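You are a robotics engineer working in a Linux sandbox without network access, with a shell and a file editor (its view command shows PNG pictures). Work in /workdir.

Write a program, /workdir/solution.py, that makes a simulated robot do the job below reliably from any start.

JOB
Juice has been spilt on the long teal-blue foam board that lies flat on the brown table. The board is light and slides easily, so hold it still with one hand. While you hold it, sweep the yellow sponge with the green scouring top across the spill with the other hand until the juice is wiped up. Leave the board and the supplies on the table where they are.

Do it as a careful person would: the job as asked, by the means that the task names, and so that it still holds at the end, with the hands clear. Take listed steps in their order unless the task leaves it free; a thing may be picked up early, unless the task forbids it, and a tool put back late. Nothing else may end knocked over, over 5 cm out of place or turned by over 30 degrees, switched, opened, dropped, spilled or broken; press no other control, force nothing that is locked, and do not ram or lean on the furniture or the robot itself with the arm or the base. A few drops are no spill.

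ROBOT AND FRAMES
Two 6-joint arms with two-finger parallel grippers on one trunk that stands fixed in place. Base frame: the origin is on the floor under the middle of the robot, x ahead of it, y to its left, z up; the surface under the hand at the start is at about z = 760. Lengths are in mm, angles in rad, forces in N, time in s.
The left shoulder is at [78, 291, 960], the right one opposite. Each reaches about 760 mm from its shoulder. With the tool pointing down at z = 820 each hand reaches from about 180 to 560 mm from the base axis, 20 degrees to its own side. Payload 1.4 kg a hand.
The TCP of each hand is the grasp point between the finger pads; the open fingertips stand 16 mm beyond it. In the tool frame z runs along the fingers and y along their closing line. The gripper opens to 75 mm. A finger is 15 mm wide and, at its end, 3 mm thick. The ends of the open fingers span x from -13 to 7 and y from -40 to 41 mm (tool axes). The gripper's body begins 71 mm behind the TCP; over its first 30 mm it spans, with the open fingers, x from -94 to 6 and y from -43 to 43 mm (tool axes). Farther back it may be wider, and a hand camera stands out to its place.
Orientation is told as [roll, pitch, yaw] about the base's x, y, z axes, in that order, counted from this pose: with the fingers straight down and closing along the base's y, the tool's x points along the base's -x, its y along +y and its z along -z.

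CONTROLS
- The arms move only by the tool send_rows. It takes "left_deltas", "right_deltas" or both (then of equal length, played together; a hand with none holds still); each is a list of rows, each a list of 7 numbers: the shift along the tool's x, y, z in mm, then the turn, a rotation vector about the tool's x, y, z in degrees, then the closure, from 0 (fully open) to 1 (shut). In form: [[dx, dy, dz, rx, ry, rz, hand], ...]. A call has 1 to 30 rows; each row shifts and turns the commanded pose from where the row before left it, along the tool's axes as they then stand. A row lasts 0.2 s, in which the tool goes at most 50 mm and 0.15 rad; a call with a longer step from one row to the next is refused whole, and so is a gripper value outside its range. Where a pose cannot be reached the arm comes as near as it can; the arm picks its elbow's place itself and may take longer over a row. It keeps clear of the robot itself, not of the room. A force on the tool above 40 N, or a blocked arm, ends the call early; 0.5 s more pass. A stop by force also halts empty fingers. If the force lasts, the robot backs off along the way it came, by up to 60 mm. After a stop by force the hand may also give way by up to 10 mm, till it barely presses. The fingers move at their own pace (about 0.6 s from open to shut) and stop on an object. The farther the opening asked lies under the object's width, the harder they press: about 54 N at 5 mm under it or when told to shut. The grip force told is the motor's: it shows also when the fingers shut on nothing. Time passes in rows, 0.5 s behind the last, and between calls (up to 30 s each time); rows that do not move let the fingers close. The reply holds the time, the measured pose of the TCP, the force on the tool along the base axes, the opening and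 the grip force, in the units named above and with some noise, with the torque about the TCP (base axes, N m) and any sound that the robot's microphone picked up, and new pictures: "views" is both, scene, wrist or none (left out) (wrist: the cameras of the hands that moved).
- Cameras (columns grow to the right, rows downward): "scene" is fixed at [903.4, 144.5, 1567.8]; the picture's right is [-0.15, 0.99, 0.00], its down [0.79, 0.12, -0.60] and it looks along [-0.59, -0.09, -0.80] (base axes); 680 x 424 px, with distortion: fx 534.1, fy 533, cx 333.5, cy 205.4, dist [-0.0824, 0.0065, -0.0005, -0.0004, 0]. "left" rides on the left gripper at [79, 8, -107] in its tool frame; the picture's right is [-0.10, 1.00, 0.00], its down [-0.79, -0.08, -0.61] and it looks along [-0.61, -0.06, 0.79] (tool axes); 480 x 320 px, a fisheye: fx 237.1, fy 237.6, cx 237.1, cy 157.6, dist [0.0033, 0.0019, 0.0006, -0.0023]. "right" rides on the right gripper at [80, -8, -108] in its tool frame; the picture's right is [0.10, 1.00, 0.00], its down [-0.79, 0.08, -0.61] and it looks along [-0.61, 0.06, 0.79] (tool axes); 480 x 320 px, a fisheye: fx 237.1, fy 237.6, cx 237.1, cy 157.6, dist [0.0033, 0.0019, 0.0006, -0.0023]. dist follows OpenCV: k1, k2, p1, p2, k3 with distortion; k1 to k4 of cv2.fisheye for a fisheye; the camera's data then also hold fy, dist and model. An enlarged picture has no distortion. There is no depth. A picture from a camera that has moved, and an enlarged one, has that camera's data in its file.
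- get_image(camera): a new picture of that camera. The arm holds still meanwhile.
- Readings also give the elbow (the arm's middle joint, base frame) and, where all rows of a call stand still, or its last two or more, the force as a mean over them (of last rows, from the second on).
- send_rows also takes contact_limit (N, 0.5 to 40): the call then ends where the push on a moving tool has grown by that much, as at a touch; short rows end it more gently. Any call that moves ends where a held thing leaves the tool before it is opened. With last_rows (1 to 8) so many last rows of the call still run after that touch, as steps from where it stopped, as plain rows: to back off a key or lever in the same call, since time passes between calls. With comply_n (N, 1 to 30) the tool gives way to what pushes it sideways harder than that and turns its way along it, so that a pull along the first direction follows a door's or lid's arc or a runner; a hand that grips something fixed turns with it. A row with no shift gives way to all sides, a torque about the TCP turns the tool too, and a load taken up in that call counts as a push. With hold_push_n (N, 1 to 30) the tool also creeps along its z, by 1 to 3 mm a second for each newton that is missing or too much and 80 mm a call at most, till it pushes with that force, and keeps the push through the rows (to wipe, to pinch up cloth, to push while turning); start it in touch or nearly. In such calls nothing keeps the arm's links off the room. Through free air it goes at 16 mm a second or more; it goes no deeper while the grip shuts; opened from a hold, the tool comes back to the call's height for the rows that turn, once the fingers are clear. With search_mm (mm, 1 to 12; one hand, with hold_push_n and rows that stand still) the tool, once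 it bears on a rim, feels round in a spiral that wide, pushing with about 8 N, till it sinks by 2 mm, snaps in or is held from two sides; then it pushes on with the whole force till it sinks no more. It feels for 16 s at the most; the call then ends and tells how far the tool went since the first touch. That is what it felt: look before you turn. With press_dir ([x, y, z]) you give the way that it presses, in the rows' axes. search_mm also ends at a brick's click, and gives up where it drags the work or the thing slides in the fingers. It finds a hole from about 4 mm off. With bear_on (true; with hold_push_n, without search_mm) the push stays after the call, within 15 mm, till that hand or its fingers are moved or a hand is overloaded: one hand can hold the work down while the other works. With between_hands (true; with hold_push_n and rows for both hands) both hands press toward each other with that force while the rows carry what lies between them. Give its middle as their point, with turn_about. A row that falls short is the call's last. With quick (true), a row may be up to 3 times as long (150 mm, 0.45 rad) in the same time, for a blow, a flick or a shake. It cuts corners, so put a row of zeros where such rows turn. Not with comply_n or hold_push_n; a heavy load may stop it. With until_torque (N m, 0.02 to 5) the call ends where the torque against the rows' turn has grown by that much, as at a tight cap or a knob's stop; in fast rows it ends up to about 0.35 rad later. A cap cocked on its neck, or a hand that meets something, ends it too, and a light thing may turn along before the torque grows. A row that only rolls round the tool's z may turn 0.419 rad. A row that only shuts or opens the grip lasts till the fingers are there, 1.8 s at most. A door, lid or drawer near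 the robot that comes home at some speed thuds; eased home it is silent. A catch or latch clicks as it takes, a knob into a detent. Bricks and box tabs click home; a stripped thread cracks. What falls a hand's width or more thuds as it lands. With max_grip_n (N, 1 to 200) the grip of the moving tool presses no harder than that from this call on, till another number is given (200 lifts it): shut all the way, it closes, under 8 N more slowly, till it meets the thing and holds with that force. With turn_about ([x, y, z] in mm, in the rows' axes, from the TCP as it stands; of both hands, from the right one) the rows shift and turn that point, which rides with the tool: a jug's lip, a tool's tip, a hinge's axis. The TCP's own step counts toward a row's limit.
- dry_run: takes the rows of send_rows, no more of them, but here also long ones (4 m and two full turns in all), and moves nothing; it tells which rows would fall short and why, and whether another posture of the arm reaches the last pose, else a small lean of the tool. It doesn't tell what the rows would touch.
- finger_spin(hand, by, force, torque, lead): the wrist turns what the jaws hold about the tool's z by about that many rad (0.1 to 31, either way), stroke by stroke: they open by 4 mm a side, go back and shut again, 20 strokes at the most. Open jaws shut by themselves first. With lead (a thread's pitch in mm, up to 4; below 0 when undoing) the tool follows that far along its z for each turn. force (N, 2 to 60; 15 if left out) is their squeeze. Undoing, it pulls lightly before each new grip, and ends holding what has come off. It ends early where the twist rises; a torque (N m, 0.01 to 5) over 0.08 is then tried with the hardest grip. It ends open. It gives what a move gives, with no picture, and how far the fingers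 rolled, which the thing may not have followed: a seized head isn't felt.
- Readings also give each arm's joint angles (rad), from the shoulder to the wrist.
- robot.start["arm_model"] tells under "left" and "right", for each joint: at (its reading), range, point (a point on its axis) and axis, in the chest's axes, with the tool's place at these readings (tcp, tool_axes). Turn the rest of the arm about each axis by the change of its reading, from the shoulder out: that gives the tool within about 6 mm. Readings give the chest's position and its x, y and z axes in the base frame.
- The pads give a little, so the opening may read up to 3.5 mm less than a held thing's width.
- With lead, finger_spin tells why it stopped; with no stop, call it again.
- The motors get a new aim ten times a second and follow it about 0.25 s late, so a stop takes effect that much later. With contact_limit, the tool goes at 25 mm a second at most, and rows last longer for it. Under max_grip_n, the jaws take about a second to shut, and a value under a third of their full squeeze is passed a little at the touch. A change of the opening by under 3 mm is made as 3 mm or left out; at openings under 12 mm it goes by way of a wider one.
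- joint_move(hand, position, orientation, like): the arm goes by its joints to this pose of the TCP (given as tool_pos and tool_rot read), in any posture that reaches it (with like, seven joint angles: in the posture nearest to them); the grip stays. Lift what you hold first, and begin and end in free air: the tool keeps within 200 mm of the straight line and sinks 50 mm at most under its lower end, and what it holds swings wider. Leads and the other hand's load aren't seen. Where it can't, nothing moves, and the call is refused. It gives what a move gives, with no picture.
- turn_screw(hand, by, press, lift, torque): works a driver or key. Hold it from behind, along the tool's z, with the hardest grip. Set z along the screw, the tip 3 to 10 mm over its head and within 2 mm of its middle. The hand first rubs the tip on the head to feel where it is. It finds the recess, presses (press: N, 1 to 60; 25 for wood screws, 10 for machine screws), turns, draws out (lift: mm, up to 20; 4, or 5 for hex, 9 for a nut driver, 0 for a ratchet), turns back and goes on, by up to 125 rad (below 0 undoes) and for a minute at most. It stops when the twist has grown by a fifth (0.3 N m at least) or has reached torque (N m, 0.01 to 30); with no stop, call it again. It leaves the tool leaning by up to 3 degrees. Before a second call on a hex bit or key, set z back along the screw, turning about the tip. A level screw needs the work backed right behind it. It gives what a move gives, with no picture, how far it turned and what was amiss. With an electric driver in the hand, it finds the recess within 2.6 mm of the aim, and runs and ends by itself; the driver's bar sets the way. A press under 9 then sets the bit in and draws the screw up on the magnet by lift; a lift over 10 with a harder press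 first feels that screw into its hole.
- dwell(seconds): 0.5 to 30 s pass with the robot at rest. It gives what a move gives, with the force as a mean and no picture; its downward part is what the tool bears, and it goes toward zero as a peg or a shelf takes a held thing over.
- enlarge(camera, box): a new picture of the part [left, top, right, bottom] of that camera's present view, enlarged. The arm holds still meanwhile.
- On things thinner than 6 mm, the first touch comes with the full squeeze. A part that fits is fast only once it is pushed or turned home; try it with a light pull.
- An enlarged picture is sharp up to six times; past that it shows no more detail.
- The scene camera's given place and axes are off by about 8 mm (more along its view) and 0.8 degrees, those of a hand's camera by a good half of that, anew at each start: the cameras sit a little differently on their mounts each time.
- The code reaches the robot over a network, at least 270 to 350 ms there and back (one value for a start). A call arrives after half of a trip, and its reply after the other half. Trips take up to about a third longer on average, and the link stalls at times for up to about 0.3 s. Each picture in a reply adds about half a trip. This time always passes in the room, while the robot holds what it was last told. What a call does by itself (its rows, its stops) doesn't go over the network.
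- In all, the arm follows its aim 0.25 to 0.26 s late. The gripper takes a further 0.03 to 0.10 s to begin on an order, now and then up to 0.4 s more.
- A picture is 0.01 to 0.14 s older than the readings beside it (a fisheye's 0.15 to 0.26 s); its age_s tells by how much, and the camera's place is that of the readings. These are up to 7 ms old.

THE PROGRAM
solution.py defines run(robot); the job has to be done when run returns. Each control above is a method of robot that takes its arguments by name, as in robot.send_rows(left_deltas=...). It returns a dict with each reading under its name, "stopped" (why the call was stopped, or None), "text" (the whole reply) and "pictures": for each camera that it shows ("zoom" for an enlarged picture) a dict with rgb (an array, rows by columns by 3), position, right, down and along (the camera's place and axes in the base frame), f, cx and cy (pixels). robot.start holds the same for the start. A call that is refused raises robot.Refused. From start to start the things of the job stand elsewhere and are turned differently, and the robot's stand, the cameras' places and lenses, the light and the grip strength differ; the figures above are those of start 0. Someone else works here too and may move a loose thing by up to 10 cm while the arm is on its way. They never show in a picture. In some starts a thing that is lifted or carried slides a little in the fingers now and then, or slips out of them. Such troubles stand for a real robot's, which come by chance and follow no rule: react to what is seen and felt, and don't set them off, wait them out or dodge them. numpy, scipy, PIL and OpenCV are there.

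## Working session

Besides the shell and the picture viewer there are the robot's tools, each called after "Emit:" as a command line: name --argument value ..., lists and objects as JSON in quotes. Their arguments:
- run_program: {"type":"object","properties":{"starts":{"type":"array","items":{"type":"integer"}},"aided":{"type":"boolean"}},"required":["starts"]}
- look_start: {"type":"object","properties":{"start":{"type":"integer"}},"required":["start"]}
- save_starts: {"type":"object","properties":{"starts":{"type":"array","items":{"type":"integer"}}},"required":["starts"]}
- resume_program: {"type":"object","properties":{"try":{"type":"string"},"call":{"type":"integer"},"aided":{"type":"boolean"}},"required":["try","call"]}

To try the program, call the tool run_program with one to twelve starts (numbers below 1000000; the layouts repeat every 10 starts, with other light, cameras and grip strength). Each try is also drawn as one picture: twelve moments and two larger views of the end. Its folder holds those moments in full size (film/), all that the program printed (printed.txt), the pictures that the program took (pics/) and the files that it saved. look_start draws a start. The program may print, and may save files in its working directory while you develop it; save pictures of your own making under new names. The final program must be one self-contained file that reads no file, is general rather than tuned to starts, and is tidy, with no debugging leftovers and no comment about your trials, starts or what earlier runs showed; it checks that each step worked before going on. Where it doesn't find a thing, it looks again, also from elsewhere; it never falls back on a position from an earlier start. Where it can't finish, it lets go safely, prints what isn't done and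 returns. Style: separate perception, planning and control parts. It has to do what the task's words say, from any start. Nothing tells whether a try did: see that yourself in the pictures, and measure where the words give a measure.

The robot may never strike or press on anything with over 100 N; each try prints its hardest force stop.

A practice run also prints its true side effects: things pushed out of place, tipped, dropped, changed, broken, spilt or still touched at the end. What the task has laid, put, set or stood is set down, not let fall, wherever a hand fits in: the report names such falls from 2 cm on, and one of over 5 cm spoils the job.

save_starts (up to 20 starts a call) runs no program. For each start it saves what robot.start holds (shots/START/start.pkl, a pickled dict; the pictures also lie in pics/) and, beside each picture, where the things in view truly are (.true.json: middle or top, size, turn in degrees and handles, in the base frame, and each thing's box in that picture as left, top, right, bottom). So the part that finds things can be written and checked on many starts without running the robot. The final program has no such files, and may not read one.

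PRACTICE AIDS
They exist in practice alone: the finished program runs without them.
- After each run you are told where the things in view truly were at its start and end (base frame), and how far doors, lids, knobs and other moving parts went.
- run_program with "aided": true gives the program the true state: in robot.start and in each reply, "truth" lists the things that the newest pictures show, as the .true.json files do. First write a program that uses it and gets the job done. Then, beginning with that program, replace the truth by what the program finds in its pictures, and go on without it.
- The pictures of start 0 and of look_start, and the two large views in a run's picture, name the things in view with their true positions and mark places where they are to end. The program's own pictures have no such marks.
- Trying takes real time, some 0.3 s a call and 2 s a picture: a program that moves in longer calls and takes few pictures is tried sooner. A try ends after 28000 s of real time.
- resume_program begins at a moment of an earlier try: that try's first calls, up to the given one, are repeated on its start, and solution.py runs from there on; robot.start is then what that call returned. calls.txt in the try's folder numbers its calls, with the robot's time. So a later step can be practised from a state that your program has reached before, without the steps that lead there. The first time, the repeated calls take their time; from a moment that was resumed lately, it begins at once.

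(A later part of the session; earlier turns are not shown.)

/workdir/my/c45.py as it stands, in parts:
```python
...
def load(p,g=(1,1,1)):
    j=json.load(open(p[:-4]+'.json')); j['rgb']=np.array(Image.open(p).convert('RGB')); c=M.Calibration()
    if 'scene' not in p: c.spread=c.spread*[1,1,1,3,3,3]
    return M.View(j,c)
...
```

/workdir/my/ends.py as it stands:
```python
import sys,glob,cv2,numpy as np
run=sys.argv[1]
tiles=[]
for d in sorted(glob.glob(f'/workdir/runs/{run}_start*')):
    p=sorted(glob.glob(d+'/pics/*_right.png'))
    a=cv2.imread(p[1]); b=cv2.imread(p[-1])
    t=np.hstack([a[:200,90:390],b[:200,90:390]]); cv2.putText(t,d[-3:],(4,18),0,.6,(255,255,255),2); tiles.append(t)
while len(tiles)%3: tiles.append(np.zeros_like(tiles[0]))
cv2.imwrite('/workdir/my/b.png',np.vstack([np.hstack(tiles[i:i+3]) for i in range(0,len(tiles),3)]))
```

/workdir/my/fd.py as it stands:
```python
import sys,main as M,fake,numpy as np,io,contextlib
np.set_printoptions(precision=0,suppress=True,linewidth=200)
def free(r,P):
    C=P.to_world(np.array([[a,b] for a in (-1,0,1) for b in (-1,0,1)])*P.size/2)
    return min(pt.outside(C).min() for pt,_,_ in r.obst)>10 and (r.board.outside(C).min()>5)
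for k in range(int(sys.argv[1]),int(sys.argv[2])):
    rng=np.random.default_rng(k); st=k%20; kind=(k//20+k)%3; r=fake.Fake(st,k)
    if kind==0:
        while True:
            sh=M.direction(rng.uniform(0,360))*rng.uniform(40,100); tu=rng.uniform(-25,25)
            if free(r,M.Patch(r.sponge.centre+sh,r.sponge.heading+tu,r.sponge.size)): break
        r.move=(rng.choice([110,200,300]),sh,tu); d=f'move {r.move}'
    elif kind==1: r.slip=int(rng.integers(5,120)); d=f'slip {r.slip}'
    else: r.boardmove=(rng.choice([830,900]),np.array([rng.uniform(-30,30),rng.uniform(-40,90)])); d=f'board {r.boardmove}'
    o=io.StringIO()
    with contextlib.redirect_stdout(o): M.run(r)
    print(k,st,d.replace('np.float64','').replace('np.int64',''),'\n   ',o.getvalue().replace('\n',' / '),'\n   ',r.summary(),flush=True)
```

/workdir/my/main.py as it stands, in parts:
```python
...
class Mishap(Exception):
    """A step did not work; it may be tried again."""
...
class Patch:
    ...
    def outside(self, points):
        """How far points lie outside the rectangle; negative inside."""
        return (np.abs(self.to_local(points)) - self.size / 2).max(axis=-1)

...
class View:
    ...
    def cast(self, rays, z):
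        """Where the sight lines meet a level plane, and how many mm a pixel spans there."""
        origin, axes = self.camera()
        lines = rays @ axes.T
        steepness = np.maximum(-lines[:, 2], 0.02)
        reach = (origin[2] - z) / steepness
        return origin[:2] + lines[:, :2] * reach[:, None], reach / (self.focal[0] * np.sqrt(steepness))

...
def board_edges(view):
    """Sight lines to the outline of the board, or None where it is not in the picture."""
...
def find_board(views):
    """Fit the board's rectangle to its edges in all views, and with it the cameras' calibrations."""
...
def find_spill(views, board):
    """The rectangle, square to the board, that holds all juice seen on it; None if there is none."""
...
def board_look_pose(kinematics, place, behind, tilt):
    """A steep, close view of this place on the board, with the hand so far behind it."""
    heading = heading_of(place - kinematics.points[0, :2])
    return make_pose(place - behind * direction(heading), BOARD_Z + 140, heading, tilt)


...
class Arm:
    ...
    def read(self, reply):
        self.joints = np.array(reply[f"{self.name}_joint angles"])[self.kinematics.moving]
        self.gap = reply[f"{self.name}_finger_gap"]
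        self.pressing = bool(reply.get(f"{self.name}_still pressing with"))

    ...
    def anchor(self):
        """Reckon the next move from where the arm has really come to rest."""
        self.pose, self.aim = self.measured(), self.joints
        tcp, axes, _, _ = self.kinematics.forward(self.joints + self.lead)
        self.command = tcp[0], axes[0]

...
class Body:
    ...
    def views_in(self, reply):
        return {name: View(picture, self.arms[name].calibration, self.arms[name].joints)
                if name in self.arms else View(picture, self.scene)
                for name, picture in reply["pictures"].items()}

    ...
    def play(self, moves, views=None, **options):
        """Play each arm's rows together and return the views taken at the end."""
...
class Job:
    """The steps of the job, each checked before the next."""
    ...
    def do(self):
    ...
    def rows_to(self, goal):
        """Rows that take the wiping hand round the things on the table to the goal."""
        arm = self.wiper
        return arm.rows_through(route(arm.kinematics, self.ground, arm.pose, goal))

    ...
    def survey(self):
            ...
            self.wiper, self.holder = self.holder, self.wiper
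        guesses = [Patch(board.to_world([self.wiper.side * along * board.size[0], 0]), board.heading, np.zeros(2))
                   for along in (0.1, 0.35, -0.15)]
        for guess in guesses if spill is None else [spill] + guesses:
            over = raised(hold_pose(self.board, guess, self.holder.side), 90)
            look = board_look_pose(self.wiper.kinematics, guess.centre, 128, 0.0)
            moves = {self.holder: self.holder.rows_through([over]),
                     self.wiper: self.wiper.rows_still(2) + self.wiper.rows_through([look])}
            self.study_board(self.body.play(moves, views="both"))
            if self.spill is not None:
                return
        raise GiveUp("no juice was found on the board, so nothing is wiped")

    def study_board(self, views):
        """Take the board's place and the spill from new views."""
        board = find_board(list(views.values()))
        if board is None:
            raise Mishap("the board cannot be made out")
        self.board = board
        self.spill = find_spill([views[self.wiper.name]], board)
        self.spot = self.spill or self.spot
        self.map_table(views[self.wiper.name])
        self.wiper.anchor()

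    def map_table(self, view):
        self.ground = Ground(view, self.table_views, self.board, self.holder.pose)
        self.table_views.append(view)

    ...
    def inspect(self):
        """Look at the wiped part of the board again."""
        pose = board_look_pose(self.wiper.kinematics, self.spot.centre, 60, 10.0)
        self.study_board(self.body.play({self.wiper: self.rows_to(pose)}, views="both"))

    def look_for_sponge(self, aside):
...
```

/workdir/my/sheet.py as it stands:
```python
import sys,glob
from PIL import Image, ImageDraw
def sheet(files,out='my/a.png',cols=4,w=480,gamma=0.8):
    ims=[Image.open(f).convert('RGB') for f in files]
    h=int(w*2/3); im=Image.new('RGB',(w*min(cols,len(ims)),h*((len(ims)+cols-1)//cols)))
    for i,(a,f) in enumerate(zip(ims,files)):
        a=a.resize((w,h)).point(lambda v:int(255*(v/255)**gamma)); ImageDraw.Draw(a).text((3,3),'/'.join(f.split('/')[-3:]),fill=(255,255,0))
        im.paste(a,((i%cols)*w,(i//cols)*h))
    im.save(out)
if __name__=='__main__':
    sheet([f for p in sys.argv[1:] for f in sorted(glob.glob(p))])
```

View /workdir/my/a.png

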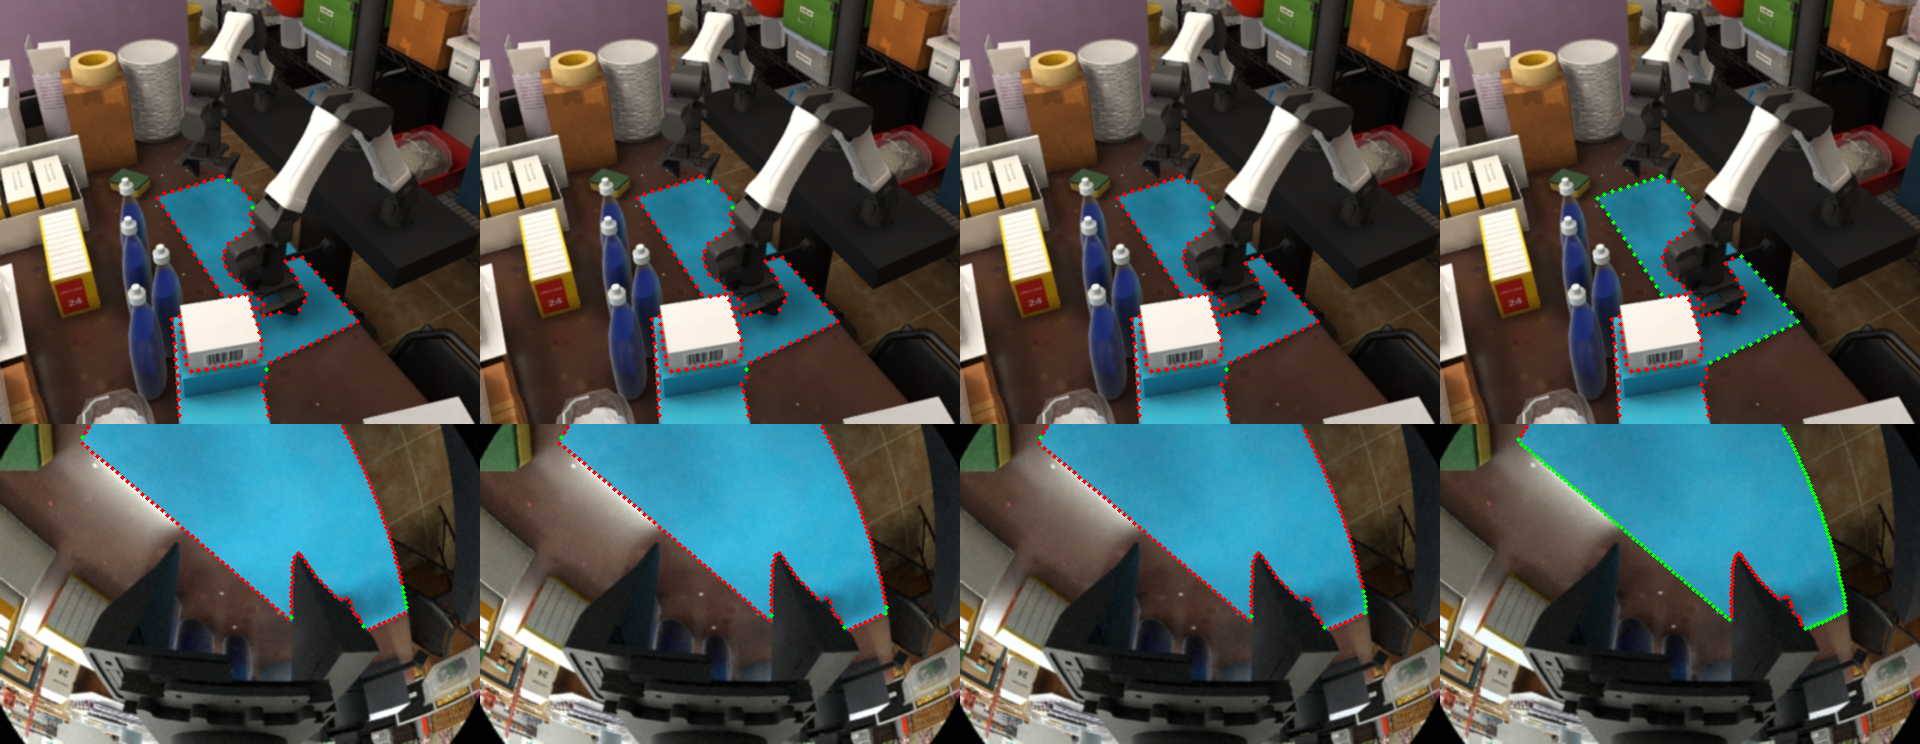

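```bash
cd /workdir/my; export OMP_NUM_THREADS=1; python3 - <<'E'
p='main.py'
s=open(p).read()
def rep(a,b):
    global s
    assert s.count(a)==1,a
    s=s.replace(a,b)
rep('''            self.study_board(self.body.play(moves, views="both"))
            if self.spill is not None:
                return
''','''            if self.study_board(self.body.play(moves, views="both")) and self.spill is not None:
                return
''')
rep('''        """Take the board's place and the spill from new views."""
        board = find_board(list(views.values()))
        if board is None:
            raise Mishap("the board cannot be made out")
''','''        """Take the board's place and the spill from new views, and tell whether the board was made out.

        The arms can hide much of it from the scene camera; the hands' views then have to do.
        """
        board = find_board(views.values()) or find_board(view for name, view in views.items() if name != "scene")
        if board is None:
            return False
''')
rep('''        self.map_table(views[self.wiper.name])
        self.wiper.anchor()
''','''        self.map_table(views[self.wiper.name])
        self.wiper.anchor()
        return True
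''')
rep('''        """Look at the wiped part of the board again."""
        pose = board_look_pose(self.wiper.kinematics, self.spot.centre, 60, 10.0)
        self.study_board(self.body.play({self.wiper: self.rows_to(pose)}, views="both"))
''','''        """Look at the wiped part of the board again, if need be from a second place."""
        for behind, tilt in ((60, 10.0), (128, 0.0)):
            pose = board_look_pose(self.wiper.kinematics, self.spot.centre, behind, tilt)
            if self.study_board(self.body.play({self.wiper: self.rows_to(pose)}, views="both")):
                return
        raise Mishap("the board cannot be made out")
''')
open(p,'w').write(s)
E
cat > c46.py <<'E'
import sys,glob,pickle,numpy as np, main as M
from cam import truth
np.set_printoptions(precision=2,suppress=True,linewidth=200)
class R: pass
def shares(views,b):
    o=[]
    for v in views:
        e=M.board_edges(v)
        if e is None: continue
        P,px=v.cast(e,M.BOARD_Z); o.append(np.abs(b.outside(P)/px)<2)
    return np.concatenate(o).mean(),[round(x.mean(),2) for x in o]
if sys.argv[1]=='shots':
    out=[]
    for p in sorted(glob.glob('../shots/*/start.pkl')):
        r=R(); r.start=pickle.load(open(p,'rb')); j=M.Job(r); b=M.find_board(j.survey_views)
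        out.append((0,p,None) if b is None else (*shares(j.survey_views,b)[::-1][::-1],p))
    for o in sorted(out,key=lambda o:o[0])[:8]: print(o)
    print(len(out),np.median([o[0] for o in out]))
else:
    for p in sorted(sum([glob.glob(f'../runs/{r}_*/log.pkl') for r in sys.argv[1:]],[])):
        L=pickle.load(open(p,'rb')); r=R(); r.start=L[0][2]; j=M.Job(r); b=M.find_board(j.survey_views); line=[p[8:20],round(shares(j.survey_views,b)[0],2)]
        for tag,kw,rep,st in L[1:]:
            if kw.get('views')=='both':
                for a in j.body.arms.values(): a.read(rep)
                V=j.body.views_in(rep); cal=[(v.calibration,v.calibration.values) for v in V.values()]
                H=[v for n,v in V.items() if n!='scene']; h=M.find_board(H); hs=h and round(shares(H,h)[0],2); sp=h and M.find_spill([V['right']],h)
                for c,x in cal: c.values=x
                b=M.find_board(V.values()); line+=[tag,b and round(shares(V.values(),b)[0],2),'hands',hs,h and (h.centre-b.centre).round(),h and round(h.heading-b.heading,1),sp is not None]
        print(*line)
E
python3 c46.py shots; python3 c46.py 012 020 016
```

```text
(np.float64(0.7702020202020202), [np.float64(0.68), np.float64(0.85), np.float64(0.78)], '../shots/9/start.pkl')
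(np.float64(0.7736842105263158), [np.float64(0.67), np.float64(0.83), np.float64(0.82)], '../shots/214/start.pkl')
(np.float64(0.78239608801956), [np.float64(0.68), np.float64(0.85), np.float64(0.83)], '../shots/10/start.pkl')
(np.float64(0.7905405405405406), [np.float64(0.35), np.float64(0.96), np.float64(1.0)], '../shots/206/start.pkl')
(np.float64(0.8048780487804879), [np.float64(0.79), np.float64(0.83), np.float64(0.79)], '../shots/249/start.pkl')
(np.float64(0.8082901554404145), [np.float64(0.86), np.float64(0.74), np.float64(0.83)], '../shots/220/start.pkl')
(np.float64(0.810880829015544), [np.float64(0.79), np.float64(0.82), np.float64(0.82)], '../shots/213/start.pkl')
(np.float64(0.8219895287958116), [np.float64(0.9), np.float64(0.83), np.float64(0.74)], '../shots/229/start.pkl')
80 0.8838055715141366
012_start100 0.84 survey 0.7 hands 0.69 [ 3. -0.] -1.4 True inspect 0.7 hands 0.77 [10.  0.] -2.3 False
012_start101 0.9 survey 0.74 hands 0.71 [-1. -1.] -1.5 True inspect 0.69 hands 0.74 [2. 0.] -0.7 False
012_start102 0.89 survey 0.75 hands 0.69 [ 3. -1.] -2.5 True inspect 0.73 hands 0.74 [10. -1.] -3.0 False
012_start103 0.9 survey 0.68 hands 0.7 [2. 4.] -0.1 True inspect 0.66 hands 0.75 [-1. 22.] -0.1 False
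012_start104 0.86 survey 0.72 hands 0.7 [-2.  4.] -0.9 True inspect 0.75 hands 0.77 [2. 7.] -1.9 False
012_start105 0.73 survey 0.65 hands 0.7 [ 0. -1.] -0.7 True inspect 0.71 hands 0.79 [ 1. -1.] -1.1 False
012_start106 0.97 survey 0.74 hands 0.7 [ 2. -1.] -1.1 True inspect 0.72 hands 0.73 [ 7. -1.] -0.9 False
012_start107 0.78 survey 0.69 hands 0.7 [0. 1.] 0.7 True inspect 0.7 hands 0.75 [-5.  1.] 1.1 False
012_start108 0.95 survey 0.76 hands 0.72 [ 5. -0.] 0.3 True inspect 0.72 hands 0.77 [ 8. -1.] 0.4 False
012_start109 0.86 survey 0.77 hands 0.73 [-1.  1.] -0.6 True inspect 0.77 hands 0.78 [4. 2.] -2.3 False
012_start114 0.86 survey 0.73 hands 0.71 [ 3. -1.] -1.2 True inspect 0.74 hands 0.75 [ 8. -1.] -1.4 False
012_start116 0.93 survey 0.68 hands 0.7 [4. 1.] -1.1 True inspect 0.67 hands 0.74 [10.  3.] -1.1 False
016_start200 0.88 survey 0.74 hands 0.66 [-2.  0.] -1.9 True inspect 0.81 hands 0.75 [5. 2.] -3.4 False
016_start201 0.91 survey 0.7 hands 0.69 [-4. -2.] -1.0 True inspect 0.72 hands 0.73 [-5. -1.] -0.3 False
016_start204 0.88 survey 0.72 hands 0.68 [ 2. -0.] -1.1 True inspect 0.73 hands 0.75 [5. 1.] -1.2 False
016_start205 0.85 survey 0.73 hands 0.7 [-5. -1.] -1.2 True inspect 0.75 hands 0.8 [-3.  1.] -2.1 False
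016_start206 0.79 survey 0.63 hands 0.68 [ 2. -1.] -0.8 True inspect 0.63 hands 0.71 [ 6. 19.] -0.4 False
016_start207 0.84 survey 0.76 hands 0.7 [-1.  2.] 0.1 True inspect 0.78 hands 0.79 [-2.  3.] -0.2 False
016_start223 0.91 survey 0.74 hands 0.69 [ 3. -0.] -0.5 True inspect 0.73 hands 0.77 [12. -2.] -1.3 False
016_start239 0.87 survey 0.75 hands 0.71 [-1. -1.] 0.5 True inspect 0.75 hands 0.81 [ 2. -4.] -1.2 False
016_start242 0.87 survey 0.7 hands 0.71 [4. 0.] -1.8 True inspect 0.69 hands 0.74 [11.  1.] -2.5 False
016_start258 0.87 survey 0.73 hands 0.7 [1. 1.] 0.4 True inspect 0.71 hands 0.76 [2. 1.] 0.1 False
020_start240 0.88 survey 0.73 hands 0.69 [ 2. -2.] -1.2 True inspect 0.74 hands 0.77 [11. -2.] -2.7 False
020_start243 0.9 survey 0.66 hands 0.71 [0. 4.] 0.2 True inspect 0.65 hands 0.75 [-3. 18.] -0.1 False
020_start249 0.8 survey 0.68 hands 0.7 [3. 1.] -0.1 True inspect 0.71 hands 0.79 [ 9. -0.] -2.0 False
```

```bash
cd /workdir; export OMP_NUM_THREADS=1; timeout 400 python3 my/fd.py 15 24 2>&1 | cut -c1-200; cp my/main.py solution.py; cp my/main.py my/main_v10.py; awk 'length>120' solution.py | wc -l
```

```text
15 15 move ((110), array([-31., -83.]), -7.779662110357165) 
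    Trying again: the sponge is no longer where it was seen / The juice is wiped up and the sponge is back in its place. /  
    t98 calls28 pics18 passes4/6.0 back1/0 clear(37, 'obst4 ball11 right call8') arms51 trunk(22, 'r', 5, 16) ['moved', 'grip [4. 4.] -6 z31', 'release -3']
16 16 slip 66 
    Trying again: left the tool / The juice is wiped up and the sponge is back in its place. /  
    t109 calls32 pics20 passes5/7.9 back1/0 clear(17, 'obst4 ball4 right call29') arms69 trunk(-28, 'r', 17, 16) ['grip [-10.   3.] -0 z30', 'slip from 2', 'grip [-10.   2.] -0 z30', 'release -3']
17 17 board ((900), array([-20.,  33.])) 
    The juice is wiped up and the sponge is back in its place. /  
    t69 calls20 pics15 passes4/6.0 back1/-0 clear(19, 'obst4 ball14 right call8') arms66 trunk(37, 'r', 1, 16) ['grip [-7.  1.] -0 z32', 'release -3']
18 18 move ((200), array([-46., -59.]), -1.2319515135031978) 
    Trying again: the sponge is no longer where it was seen / The juice is wiped up and the sponge is back in its place. /  
    t75 calls24 pics17 passes4/6.0 back1/0 clear(39, 'obst4 ball5 right call12') arms63 trunk(17, 'r', 9, 16) ['moved', 'grip [-12.  -3.] -0 z33', 'release -3']
19 19 slip 72 
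    Trying again: left the tool / The juice is wiped up and the sponge is back in its place. /  
    t99 calls31 pics20 passes6/10.0 back2/-0 clear(22, 'obst0 ball10 right call28') arms86 trunk(1, 'r', 17, 16) ['grip [-27.  -3.] 0 z31', 'slip from 2', 'grip [-26.  -2.] -0 z33', 'release -3']
20 0 move ((110), array([-64.,  -9.]), -21.418022639766754) 
    Trying again: the sponge is no longer where it was seen / The juice is wiped up and the sponge is back in its place. /  
    t80 calls25 pics18 passes6/6.0 back1/0 clear(28, 'obst0 ball10 right call22') arms93 trunk(4, 'r', 10, 16) ['moved', 'grip [-13.   1.] -0 z33', 'release -3']
21 1 slip 39 
    Trying again: left the tool / The juice is wiped up and the sponge is back in its place. /  
    t96 calls30 pics20 passes5/7.0 back1/1 clear(28, 'obst4 ball2 right call26') arms66 trunk(-17, 'r', 16, 16) ['grip [-13.   3.] -0 z31', 'slip from 2', 'grip [-20.   2.] -0 z30', 'release -3']
22 2 board ((900), array([-18., -28.])) 
    The juice is wiped up and the sponge is back in its place. /  
    t72 calls20 pics15 passes4/6.0 back3/1 clear(55, 'obst8 sponge call16') arms61 trunk(4, 'r', 5, 16) ['grip [-12.  -0.] 0 z33', 'release -3']
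23 3 move ((200), array([60., 52.]), 17.672855298258035) 
    Trying again: the sponge is no longer where it was seen / The juice is wiped up and the sponge is back in its place. /  
    t80 calls24 pics17 passes4/6.0 back2/0 clear(45, 'obst4 ball4 right call6') arms64 trunk(4, 'r', 5, 16) ['moved', 'grip [-11.   1.] -0 z34', 'release -3']
0
```

Emit:
run_program --starts '[413]'

```text
start 413: the program ran to its end; ended at 79 s after 20 calls; force stops 0; side effects: none; picture: runs/023_start413/film.png
truly, at the start (base frame, mm): teal foam board middle [370.0, 150.0, 762.0], turned 90.0 degrees; sponge middle [523.0, -231.0, 776.0]; tall brown box middle [540.0, -420.0, 887.0], turned 80.0 degrees; masking tape roll middle [530.0, -425.0, 1039.0], turned 90.0 degrees; paper plate pack middle [350.0, -495.0, 895.0], turned 90.0 degrees; dish soap bottle middle [615.0, 85.0, 889.0], turned 68.0 degrees; dish soap bottle middle [650.0, 205.0, 889.0], turned 70.0 degrees; dish soap bottle middle [625.0, 305.0, 889.0], turned 62.0 degrees; pencil box middle [732.0, -192.0, 830.0], turned 87.0 degrees
truly, at the end (base frame, mm): teal foam board middle [371.0, 152.0, 762.0], turned 90.0 degrees; sponge middle [522.0, -229.0, 776.0]; dish soap bottle middle [615.0, 85.0, 889.0], turned 68.0 degrees; dish soap bottle middle [625.0, 305.0, 889.0], turned 62.0 degrees; chalk box middle [618.0, 509.0, 950.0], turned 70.0 degrees; dish soap bottle middle [650.0, 205.0, 889.0], turned 70.0 degrees; dish soap bottle middle [695.0, 375.0, 889.0], turned 65.0 degrees; chalk box middle [625.0, 535.0, 999.0], turned 74.0 degrees; tissue case middle [635.0, 555.0, 842.0], turned 70.0 degrees; staple box middle [625.0, 540.0, 1045.0], turned 74.0 degrees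; crayon multipack middle [760.0, 45.0, 817.0], turned 84.0 degrees; chalk box middle [652.0, 601.0, 950.0], turned 70.0 degrees; pencil box middle [732.0, -192.0, 830.0], turned 87.0 degrees
truly, parts that move: lavender stick box right flap turns from -88 (shut) to 60 (open) degrees: 12 at the start, 12 to 12 on the way, 12 at the end
The juice is wiped up and the sponge is back in its place.
```

Emit:
run_program --starts '[530,531,532,533,534,535,536,537,538,539,543,546]'

```text
start 530: the program ran to its end; ended at 128 s after 39 calls; force stops 0; side effects: none; picture: runs/024_start530/film.png
truly, at the start (base frame, mm): teal foam board middle [371.0, 86.0, 762.0], turned 83.0 degrees; sponge middle [607.0, -74.0, 776.0]; tall brown box middle [540.0, -470.0, 887.0], turned 80.0 degrees; masking tape roll middle [530.0, -475.0, 1039.0], turned 90.0 degrees; dish soap bottle middle [615.0, 35.0, 889.0], turned 68.0 degrees; paper plate pack middle [350.0, -545.0, 895.0], turned 90.0 degrees; dish soap bottle middle [625.0, 255.0, 889.0], turned 62.0 degrees; dish soap bottle middle [650.0, 155.0, 889.0], turned 70.0 degrees; pencil box middle [732.0, -242.0, 830.0], turned 87.0 degrees; chalk box middle [618.0, 459.0, 950.0], turned 70.0 degrees
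truly, at the end (base frame, mm): teal foam board middle [372.0, 84.0, 762.0], turned 83.0 degrees; sponge middle [604.0, -79.0, 776.0]; dish soap bottle middle [625.0, 255.0, 889.0], turned 62.0 degrees; dish soap bottle middle [615.0, 35.0, 889.0], turned 68.0 degrees; dish soap bottle middle [650.0, 155.0, 889.0], turned 70.0 degrees; chalk box middle [618.0, 459.0, 950.0], turned 70.0 degrees; dish soap bottle middle [695.0, 325.0, 889.0], turned 65.0 degrees; chalk box middle [625.0, 485.0, 999.0], turned 74.0 degrees; tissue case middle [635.0, 505.0, 842.0], turned 70.0 degrees; staple box middle [625.0, 490.0, 1045.0], turned 74.0 degrees; chalk box middle [652.0, 551.0, 950.0], turned 70.0 degrees; crayon multipack middle [760.0, -5.0, 817.0], turned 84.0 degrees; pencil box middle [732.0, -242.0, 830.0], turned 87.0 degrees; tall brown box middle [540.0, -470.0, 887.0], turned 80.0 degrees
Trying again: the sponge is not seen lying flat
The juice is wiped up and the sponge is back in its place.

start 531: the program ran to its end; ended at 74 s after 20 calls; force stops 0; side effects: none; picture: runs/024_start531/film.png
truly, at the start (base frame, mm): teal foam board middle [320.0, 150.0, 762.0], turned 90.0 degrees; sponge middle [509.0, -257.0, 776.0]; dish soap bottle middle [565.0, 85.0, 889.0], turned 68.0 degrees; dish soap bottle middle [600.0, 205.0, 889.0], turned 70.0 degrees; dish soap bottle middle [575.0, 305.0, 889.0], turned 62.0 degrees; masking tape roll middle [480.0, -425.0, 1039.0], turned 90.0 degrees; tall brown box middle [490.0, -420.0, 887.0], turned 80.0 degrees; paper plate pack middle [300.0, -495.0, 895.0], turned 90.0 degrees; dish soap bottle middle [645.0, 375.0, 889.0], turned 65.0 degrees; chalk box middle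 [568.0, 509.0, 950.0], turned 70.0 degrees; crayon multipack middle [710.0, 45.0, 817.0], turned 84.0 degrees; pencil box middle [682.0, -192.0, 830.0], turned 87.0 degrees; chalk box middle [575.0, 535.0, 999.0], turned 74.0 degrees; staple box middle [575.0, 540.0, 1045.0], turned 74.0 degrees
truly, at the end (base frame, mm): teal foam board middle [321.0, 152.0, 762.0], turned 90.0 degrees; sponge middle [506.0, -257.0, 776.0]; dish soap bottle middle [565.0, 85.0, 889.0], turned 68.0 degrees; dish soap bottle middle [575.0, 305.0, 889.0], turned 62.0 degrees; chalk box middle [568.0, 509.0, 950.0], turned 70.0 degrees; dish soap bottle middle [600.0, 205.0, 889.0], turned 70.0 degrees; dish soap bottle middle [645.0, 375.0, 889.0], turned 65.0 degrees; chalk box middle [575.0, 535.0, 999.0], turned 74.0 degrees; tissue case middle [585.0, 555.0, 842.0], turned 70.0 degrees; staple box middle [575.0, 540.0, 1045.0], turned 74.0 degrees; crayon multipack middle [710.0, 45.0, 817.0], turned 84.0 degrees; chalk box middle [602.0, 601.0, 950.0], turned 70.0 degrees; pencil box middle [682.0, -192.0, 830.0], turned 87.0 degrees
The juice is wiped up and the sponge is back in its place.

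start 532: the program ran to its end; ended at 78 s after 21 calls; force stops 0; side effects: none; picture: runs/024_start532/film.png
truly, at the start (base frame, mm): teal foam board middle [370.0, 200.0, 762.0], turned 90.0 degrees; sponge middle [554.0, -139.0, 776.0]; dish soap bottle middle [615.0, 135.0, 889.0], turned 68.0 degrees; dish soap bottle middle [650.0, 255.0, 889.0], turned 70.0 degrees; dish soap bottle middle [625.0, 355.0, 889.0], turned 62.0 degrees; paper plate pack middle [350.0, -445.0, 895.0], turned 90.0 degrees; tall brown box middle [540.0, -370.0, 887.0], turned 80.0 degrees; masking tape roll middle [530.0, -375.0, 1039.0], turned 90.0 degrees; crayon multipack middle [760.0, 95.0, 817.0], turned 84.0 degrees; dish soap bottle middle [695.0, 425.0, 889.0], turned 65.0 degrees
truly, at the end (base frame, mm): teal foam board middle [371.0, 202.0, 762.0], turned 90.0 degrees; sponge middle [552.0, -138.0, 776.0]; dish soap bottle middle [615.0, 135.0, 889.0], turned 68.0 degrees; dish soap bottle middle [625.0, 355.0, 889.0], turned 62.0 degrees; dish soap bottle middle [650.0, 255.0, 889.0], turned 70.0 degrees; chalk box middle [618.0, 559.0, 950.0], turned 70.0 degrees; dish soap bottle middle [695.0, 425.0, 889.0], turned 65.0 degrees; tissue case middle [635.0, 605.0, 842.0], turned 70.0 degrees; chalk box middle [625.0, 585.0, 999.0], turned 74.0 degrees; staple box middle [625.0, 590.0, 1045.0], turned 74.0 degrees; crayon multipack middle [760.0, 95.0, 817.0], turned 84.0 degrees; chalk box middle [652.0, 651.0, 950.0], turned 70.0 degrees; pencil box middle [732.0, -142.0, 830.0], turned 87.0 degrees
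truly, parts that move: lavender stick box right flap turns from -88 (shut) to 60 (open) degrees: 12 at the start, 12 to 12 on the way, 12 at the end
The juice is wiped up and the sponge is back in its place.

start 533: the program ran to its end; ended at 80 s after 20 calls; force stops 0; side effects: none; picture: runs/024_start533/film.png
truly, at the start (base frame, mm): teal foam board middle [370.0, 150.0, 762.0], turned 90.0 degrees; sponge middle [523.0, -231.0, 776.0]; paper plate pack middle [350.0, -495.0, 895.0], turned 90.0 degrees; tall brown box middle [540.0, -420.0, 887.0], turned 80.0 degrees; masking tape roll middle [530.0, -425.0, 1039.0], turned 90.0 degrees; dish soap bottle middle [615.0, 85.0, 889.0], turned 68.0 degrees; dish soap bottle middle [650.0, 205.0, 889.0], turned 70.0 degrees; pencil box middle [732.0, -192.0, 830.0], turned 87.0 degrees
truly, at the end (base frame, mm): teal foam board middle [371.0, 152.0, 762.0], turned 90.0 degrees; sponge middle [525.0, -229.0, 776.0]; dish soap bottle middle [615.0, 85.0, 889.0], turned 68.0 degrees; dish soap bottle middle [625.0, 305.0, 889.0], turned 62.0 degrees; chalk box middle [618.0, 509.0, 950.0], turned 70.0 degrees; dish soap bottle middle [650.0, 205.0, 889.0], turned 70.0 degrees; dish soap bottle middle [695.0, 375.0, 889.0], turned 65.0 degrees; chalk box middle [625.0, 535.0, 999.0], turned 74.0 degrees; tissue case middle [635.0, 555.0, 842.0], turned 70.0 degrees; staple box middle [625.0, 540.0, 1045.0], turned 74.0 degrees; crayon multipack middle [760.0, 45.0, 817.0], turned 84.0 degrees; chalk box middle [652.0, 601.0, 950.0], turned 70.0 degrees; pencil box middle [732.0, -192.0, 830.0], turned 87.0 degrees
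truly, parts that move: lavender stick box right flap turns from -88 (shut) to 60 (open) degrees: 12 at the start, 12 to 12 on the way, 12 at the end
The juice is wiped up and the sponge is back in its place.

start 534: the program ran to its end; ended at 73 s after 21 calls; force stops 0; side effects: none; picture: runs/024_start534/film.png
truly, at the start (base frame, mm): teal foam board middle [370.0, 150.0, 762.0], turned 90.0 degrees; sponge middle [624.0, -29.0, 776.0]; dish soap bottle middle [615.0, 85.0, 889.0], turned 68.0 degrees; dish soap bottle middle [650.0, 205.0, 889.0], turned 70.0 degrees; dish soap bottle middle [625.0, 305.0, 889.0], turned 62.0 degrees; paper plate pack middle [350.0, -495.0, 895.0], turned 90.0 degrees; masking tape roll middle [530.0, -425.0, 1039.0], turned 90.0 degrees
truly, at the end (base frame, mm): teal foam board middle [371.0, 151.0, 762.0], turned 90.0 degrees; sponge middle [620.0, -27.0, 776.0]; dish soap bottle middle [615.0, 85.0, 889.0], turned 68.0 degrees; dish soap bottle middle [625.0, 305.0, 889.0], turned 62.0 degrees; dish soap bottle middle [650.0, 205.0, 889.0], turned 70.0 degrees; chalk box middle [618.0, 509.0, 950.0], turned 70.0 degrees; dish soap bottle middle [695.0, 375.0, 889.0], turned 65.0 degrees; chalk box middle [625.0, 535.0, 999.0], turned 74.0 degrees; tissue case middle [635.0, 555.0, 842.0], turned 70.0 degrees; staple box middle [625.0, 540.0, 1045.0], turned 74.0 degrees; crayon multipack middle [760.0, 45.0, 817.0], turned 84.0 degrees; chalk box middle [652.0, 601.0, 950.0], turned 70.0 degrees; pencil box middle [732.0, -192.0, 830.0], turned 87.0 degrees
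The juice is wiped up and the sponge is back in its place.

start 535: the program ran to its end; ended at 75 s after 22 calls; force stops 0; side effects: none; picture: runs/024_start535/film.png
truly, at the start (base frame, mm): teal foam board middle [370.0, 100.0, 762.0], turned 90.0 degrees; sponge middle [572.0, -150.0, 776.0]; dish soap bottle middle [625.0, 255.0, 889.0], turned 62.0 degrees; dish soap bottle middle [615.0, 35.0, 889.0], turned 68.0 degrees; dish soap bottle middle [650.0, 155.0, 889.0], turned 70.0 degrees; tall brown box middle [540.0, -470.0, 887.0], turned 80.0 degrees; masking tape roll middle [530.0, -475.0, 1039.0], turned 90.0 degrees; paper plate pack middle [350.0, -545.0, 895.0], turned 90.0 degrees; dish soap bottle middle [695.0, 325.0, 889.0], turned 65.0 degrees; chalk box middle [618.0, 459.0, 950.0], turned 70.0 degrees; pencil box middle [732.0, -242.0, 830.0], turned 87.0 degrees; chalk box middle [625.0, 485.0, 999.0], turned 74.0 degrees; staple box middle [625.0, 490.0, 1045.0], turned 74.0 degrees; tissue case middle [635.0, 505.0, 842.0], turned 70.0 degrees
truly, at the end (base frame, mm): teal foam board middle [372.0, 101.0, 762.0], turned 90.0 degrees; sponge middle [570.0, -149.0, 776.0]; dish soap bottle middle [625.0, 255.0, 889.0], turned 62.0 degrees; dish soap bottle middle [615.0, 35.0, 889.0], turned 68.0 degrees; dish soap bottle middle [650.0, 155.0, 889.0], turned 70.0 degrees; chalk box middle [618.0, 459.0, 950.0], turned 70.0 degrees; dish soap bottle middle [695.0, 325.0, 889.0], turned 65.0 degrees; chalk box middle [625.0, 485.0, 999.0], turned 74.0 degrees; tissue case middle [635.0, 505.0, 842.0], turned 70.0 degrees; staple box middle [625.0, 490.0, 1045.0], turned 74.0 degrees; chalk box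 middle [652.0, 551.0, 950.0], turned 70.0 degrees; crayon multipack middle [760.0, -5.0, 817.0], turned 84.0 degrees; pencil box middle [732.0, -242.0, 830.0], turned 87.0 degrees
The juice is wiped up and the sponge is back in its place.

start 536: the program ran to its end; ended at 85 s after 22 calls; force stops 0; side effects: none; picture: runs/024_start536/film.png
truly, at the start (base frame, mm): teal foam board middle [311.0, 216.0, 762.0], turned 89.0 degrees; sponge middle [487.0, -205.0, 776.0]; dish soap bottle middle [565.0, 135.0, 889.0], turned 68.0 degrees; dish soap bottle middle [600.0, 255.0, 889.0], turned 70.0 degrees; dish soap bottle middle [575.0, 355.0, 889.0], turned 62.0 degrees; masking tape roll middle [480.0, -375.0, 1039.0], turned 90.0 degrees; paper plate pack middle [300.0, -445.0, 895.0], turned 90.0 degrees; tall brown box middle [490.0, -370.0, 887.0], turned 80.0 degrees; dish soap bottle middle [645.0, 425.0, 889.0], turned 65.0 degrees; crayon multipack middle [710.0, 95.0, 817.0], turned 84.0 degrees; chalk box middle [568.0, 559.0, 950.0], turned 70.0 degrees
truly, at the end (base frame, mm): teal foam board middle [311.0, 219.0, 762.0], turned 89.0 degrees; sponge middle [490.0, -205.0, 776.0]; dish soap bottle middle [565.0, 135.0, 889.0], turned 68.0 degrees; dish soap bottle middle [575.0, 355.0, 889.0], turned 62.0 degrees; chalk box middle [568.0, 559.0, 950.0], turned 70.0 degrees; dish soap bottle middle [600.0, 255.0, 889.0], turned 70.0 degrees; dish soap bottle middle [645.0, 425.0, 889.0], turned 65.0 degrees; chalk box middle [575.0, 585.0, 999.0], turned 74.0 degrees; tissue case middle [585.0, 605.0, 842.0], turned 70.0 degrees; staple box middle [575.0, 590.0, 1045.0], turned 74.0 degrees; chalk box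 middle [602.0, 651.0, 950.0], turned 70.0 degrees; crayon multipack middle [710.0, 95.0, 817.0], turned 84.0 degrees; pencil box middle [682.0, -142.0, 830.0], turned 87.0 degrees
truly, parts that move: lavender stick box right flap turns from -88 (shut) to 60 (open) degrees: 12 at the start, 12 to 12 on the way, 12 at the end
The juice is wiped up and the sponge is back in its place.

start 537: the program ran to its end; ended at 73 s after 21 calls; force stops 0; side effects: none; picture: runs/024_start537/film.png
truly, at the start (base frame, mm): teal foam board middle [370.0, 150.0, 762.0], turned 90.0 degrees; sponge middle [497.0, -220.0, 776.0]; dish soap bottle middle [615.0, 85.0, 889.0], turned 68.0 degrees; dish soap bottle middle [650.0, 205.0, 889.0], turned 70.0 degrees; masking tape roll middle [530.0, -425.0, 1039.0], turned 90.0 degrees; paper plate pack middle [350.0, -495.0, 895.0], turned 90.0 degrees; dish soap bottle middle [625.0, 305.0, 889.0], turned 62.0 degrees; tall brown box middle [540.0, -420.0, 887.0], turned 80.0 degrees
truly, at the end (base frame, mm): teal foam board middle [371.0, 149.0, 762.0], turned 90.0 degrees; sponge middle [497.0, -214.0, 776.0]; dish soap bottle middle [615.0, 85.0, 889.0], turned 68.0 degrees; dish soap bottle middle [625.0, 305.0, 889.0], turned 62.0 degrees; dish soap bottle middle [650.0, 205.0, 889.0], turned 70.0 degrees; chalk box middle [618.0, 509.0, 950.0], turned 70.0 degrees; dish soap bottle middle [695.0, 375.0, 889.0], turned 65.0 degrees; chalk box middle [625.0, 535.0, 999.0], turned 74.0 degrees; tissue case middle [635.0, 555.0, 842.0], turned 70.0 degrees; staple box middle [625.0, 540.0, 1045.0], turned 74.0 degrees; crayon multipack middle [760.0, 45.0, 817.0], turned 84.0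 degrees; chalk box middle [652.0, 601.0, 950.0], turned 70.0 degrees; pencil box middle [732.0, -192.0, 830.0], turned 87.0 degrees
truly, parts that move: lavender stick box right flap turns from -88 (shut) to 60 (open) degrees: 12 at the start, 12 to 12 on the way, 12 at the end
The juice is wiped up and the sponge is back in its place.

start 538: the program ran to its end; ended at 91 s after 30 calls; force stops 0; side effects: none; picture: runs/024_start538/film.png
truly, at the start (base frame, mm): teal foam board middle [370.0, 150.0, 762.0], turned 90.0 degrees; sponge middle [568.0, -98.0, 776.0]; dish soap bottle middle [615.0, 85.0, 889.0], turned 68.0 degrees; dish soap bottle middle [625.0, 305.0, 889.0], turned 62.0 degrees; dish soap bottle middle [650.0, 205.0, 889.0], turned 70.0 degrees; tall brown box middle [540.0, -420.0, 887.0], turned 80.0 degrees; paper plate pack middle [350.0, -495.0, 895.0], turned 90.0 degrees; masking tape roll middle [530.0, -425.0, 1039.0], turned 90.0 degrees; dish soap bottle middle [695.0, 375.0, 889.0], turned 65.0 degrees; chalk box middle [618.0, 509.0, 950.0], turned 70.0 degrees; chalk box middle [625.0, 535.0, 999.0], turned 74.0 degrees; pencil box middle [732.0, -192.0, 830.0], turned 87.0 degrees; staple box middle [625.0, 540.0, 1045.0], turned 74.0 degrees
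truly, at the end (base frame, mm): teal foam board middle [371.0, 152.0, 762.0], turned 90.0 degrees; sponge middle [563.0, -100.0, 776.0]; dish soap bottle middle [615.0, 85.0, 889.0], turned 68.0 degrees; dish soap bottle middle [625.0, 305.0, 889.0], turned 62.0 degrees; dish soap bottle middle [650.0, 205.0, 889.0], turned 70.0 degrees; chalk box middle [618.0, 509.0, 950.0], turned 70.0 degrees; dish soap bottle middle [695.0, 375.0, 889.0], turned 65.0 degrees; chalk box middle [625.0, 535.0, 999.0], turned 74.0 degrees; tissue case middle [635.0, 555.0, 842.0], turned 70.0 degrees; staple box middle [625.0, 540.0, 1045.0], turned 74.0 degrees; chalk box middle [652.0, 601.0, 950.0], turned 70.0 degrees; crayon multipack middle [760.0, 45.0, 817.0], turned 84.0 degrees; pencil box middle [732.0, -192.0, 830.0], turned 87.0 degrees
Trying again: the fingers could not be centred on the sponge
The juice is wiped up and the sponge is back in its place.

start 539: the program ran to its end; ended at 70 s after 20 calls; force stops 0; side effects: none; picture: runs/024_start539/film.png
truly, at the start (base frame, mm): teal foam board middle [420.0, 100.0, 762.0], turned 90.0 degrees; sponge middle [650.0, -76.0, 776.0]; dish soap bottle middle [665.0, 35.0, 889.0], turned 68.0 degrees; paper plate pack middle [400.0, -545.0, 895.0], turned 90.0 degrees
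truly, at the end (base frame, mm): teal foam board middle [422.0, 101.0, 762.0], turned 90.0 degrees; sponge middle [643.0, -78.0, 776.0]; dish soap bottle middle [675.0, 255.0, 889.0], turned 62.0 degrees; dish soap bottle middle [665.0, 35.0, 889.0], turned 68.0 degrees; dish soap bottle middle [700.0, 155.0, 889.0], turned 70.0 degrees; chalk box middle [668.0, 459.0, 950.0], turned 70.0 degrees; dish soap bottle middle [745.0, 325.0, 889.0], turned 65.0 degrees; chalk box middle [675.0, 485.0, 999.0], turned 74.0 degrees; tissue case middle [685.0, 505.0, 842.0], turned 70.0 degrees; staple box middle [675.0, 490.0, 1045.0], turned 74.0 degrees; crayon multipack middle [810.0, -5.0, 817.0], turned 84.0 degrees; chalk box middle [702.0, 551.0, 950.0], turned 70.0 degrees; pencil box middle [782.0, -242.0, 830.0], turned 87.0 degrees
The juice is wiped up and the sponge is back in its place.

start 543: the program ran to its end; ended at 80 s after 20 calls; force stops 0; side effects: none; picture: runs/024_start543/film.png
truly, at the start (base frame, mm): teal foam board middle [370.0, 150.0, 762.0], turned 90.0 degrees; sponge middle [523.0, -231.0, 776.0]; dish soap bottle middle [615.0, 85.0, 889.0], turned 68.0 degrees; dish soap bottle middle [650.0, 205.0, 889.0], turned 70.0 degrees; masking tape roll middle [530.0, -425.0, 1039.0], turned 90.0 degrees; dish soap bottle middle [625.0, 305.0, 889.0], turned 62.0 degrees; paper plate pack middle [350.0, -495.0, 895.0], turned 90.0 degrees; tall brown box middle [540.0, -420.0, 887.0], turned 80.0 degrees
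truly, at the end (base frame, mm): teal foam board middle [371.0, 152.0, 762.0], turned 90.0 degrees; sponge middle [523.0, -228.0, 776.0]; dish soap bottle middle [615.0, 85.0, 889.0], turned 68.0 degrees; dish soap bottle middle [625.0, 305.0, 889.0], turned 62.0 degrees; chalk box middle [618.0, 509.0, 950.0], turned 70.0 degrees; dish soap bottle middle [650.0, 205.0, 889.0], turned 70.0 degrees; dish soap bottle middle [695.0, 375.0, 889.0], turned 65.0 degrees; tissue case middle [635.0, 555.0, 842.0], turned 70.0 degrees; chalk box middle [625.0, 535.0, 999.0], turned 74.0 degrees; staple box middle [625.0, 540.0, 1045.0], turned 74.0 degrees; crayon multipack middle [760.0, 45.0, 817.0], turned 84.0 degrees; chalk box middle [652.0, 601.0, 950.0], turned 70.0 degrees; pencil box middle [732.0, -192.0, 830.0], turned 87.0 degrees
truly, parts that move: lavender stick box right flap turns from -88 (shut) to 60 (open) degrees: 12 at the start, 12 to 12 on the way, 12 at the end
The juice is wiped up and the sponge is back in its place.

start 546: the program ran to its end; ended at 88 s after 23 calls; force stops 0; side effects: none; picture: runs/024_start546/film.png
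truly, at the start (base frame, mm): teal foam board middle [311.0, 216.0, 762.0], turned 89.0 degrees; sponge middle [487.0, -205.0, 776.0]; dish soap bottle middle [565.0, 135.0, 889.0], turned 68.0 degrees; dish soap bottle middle [600.0, 255.0, 889.0], turned 70.0 degrees; dish soap bottle middle [575.0, 355.0, 889.0], turned 62.0 degrees; tall brown box middle [490.0, -370.0, 887.0], turned 80.0 degrees; masking tape roll middle [480.0, -375.0, 1039.0], turned 90.0 degrees; paper plate pack middle [300.0, -445.0, 895.0], turned 90.0 degrees; crayon multipack middle [710.0, 95.0, 817.0], turned 84.0 degrees; pencil box middle [682.0, -142.0, 830.0], turned 87.0 degrees; dish soap bottle middle [645.0, 425.0, 889.0], turned 65.0 degrees
truly, at the end (base frame, mm): teal foam board middle [311.0, 217.0, 762.0], turned 89.0 degrees; sponge middle [485.0, -204.0, 776.0]; dish soap bottle middle [565.0, 135.0, 889.0], turned 68.0 degrees; dish soap bottle middle [575.0, 355.0, 889.0], turned 62.0 degrees; chalk box middle [568.0, 559.0, 950.0], turned 70.0 degrees; dish soap bottle middle [600.0, 255.0, 889.0], turned 70.0 degrees; dish soap bottle middle [645.0, 425.0, 889.0], turned 65.0 degrees; chalk box middle [575.0, 585.0, 999.0], turned 74.0 degrees; tissue case middle [585.0, 605.0, 842.0], turned 70.0 degrees; staple box middle [575.0, 590.0, 1045.0], turned 74.0 degrees; chalk box middle [602.0, 651.0, 950.0], turned 70.0 degrees; crayon multipack middle [710.0, 95.0, 817.0], turned 84.0 degrees; pencil box middle [682.0, -142.0, 830.0], turned 87.0 degrees
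The juice is wiped up and the sponge is back in its place.
```

```bash
cd /workdir; python3 my/ends.py 024; ls runs/024_start530/pics | grep png | tr '\n' ' '; echo; ls runs/024_start538/pics | grep png | tr '\n' ' '; python3 my/sheet.py 'runs/024_start530/pics/0[1-9]*_right.png'
```

```text
000_left.png 000_right.png 000_scene.png 001_left.png 001_right.png 001_scene.png 005_right.png 006_right.png 009_right.png 010_right.png 011_right.png 013_right.png 014_right.png 015_right.png 029_right.png 034_right.png 038_right.png 041_right.png 044_right.png 046_right.png 047_right.png 048_right.png 054_right.png 055_right.png 055_scene.png 
000_left.png 000_right.png 000_scene.png 001_left.png 001_right.png 001_scene.png 005_right.png 006_right.png 009_right.png 010_right.png 011_right.png 013_right.png 014_right.png 015_right.png 016_right.png 019_right.png 022_right.png 024_right.png 025_right.png 026_right.png 039_right.png 041_right.png 041_scene.png 
```

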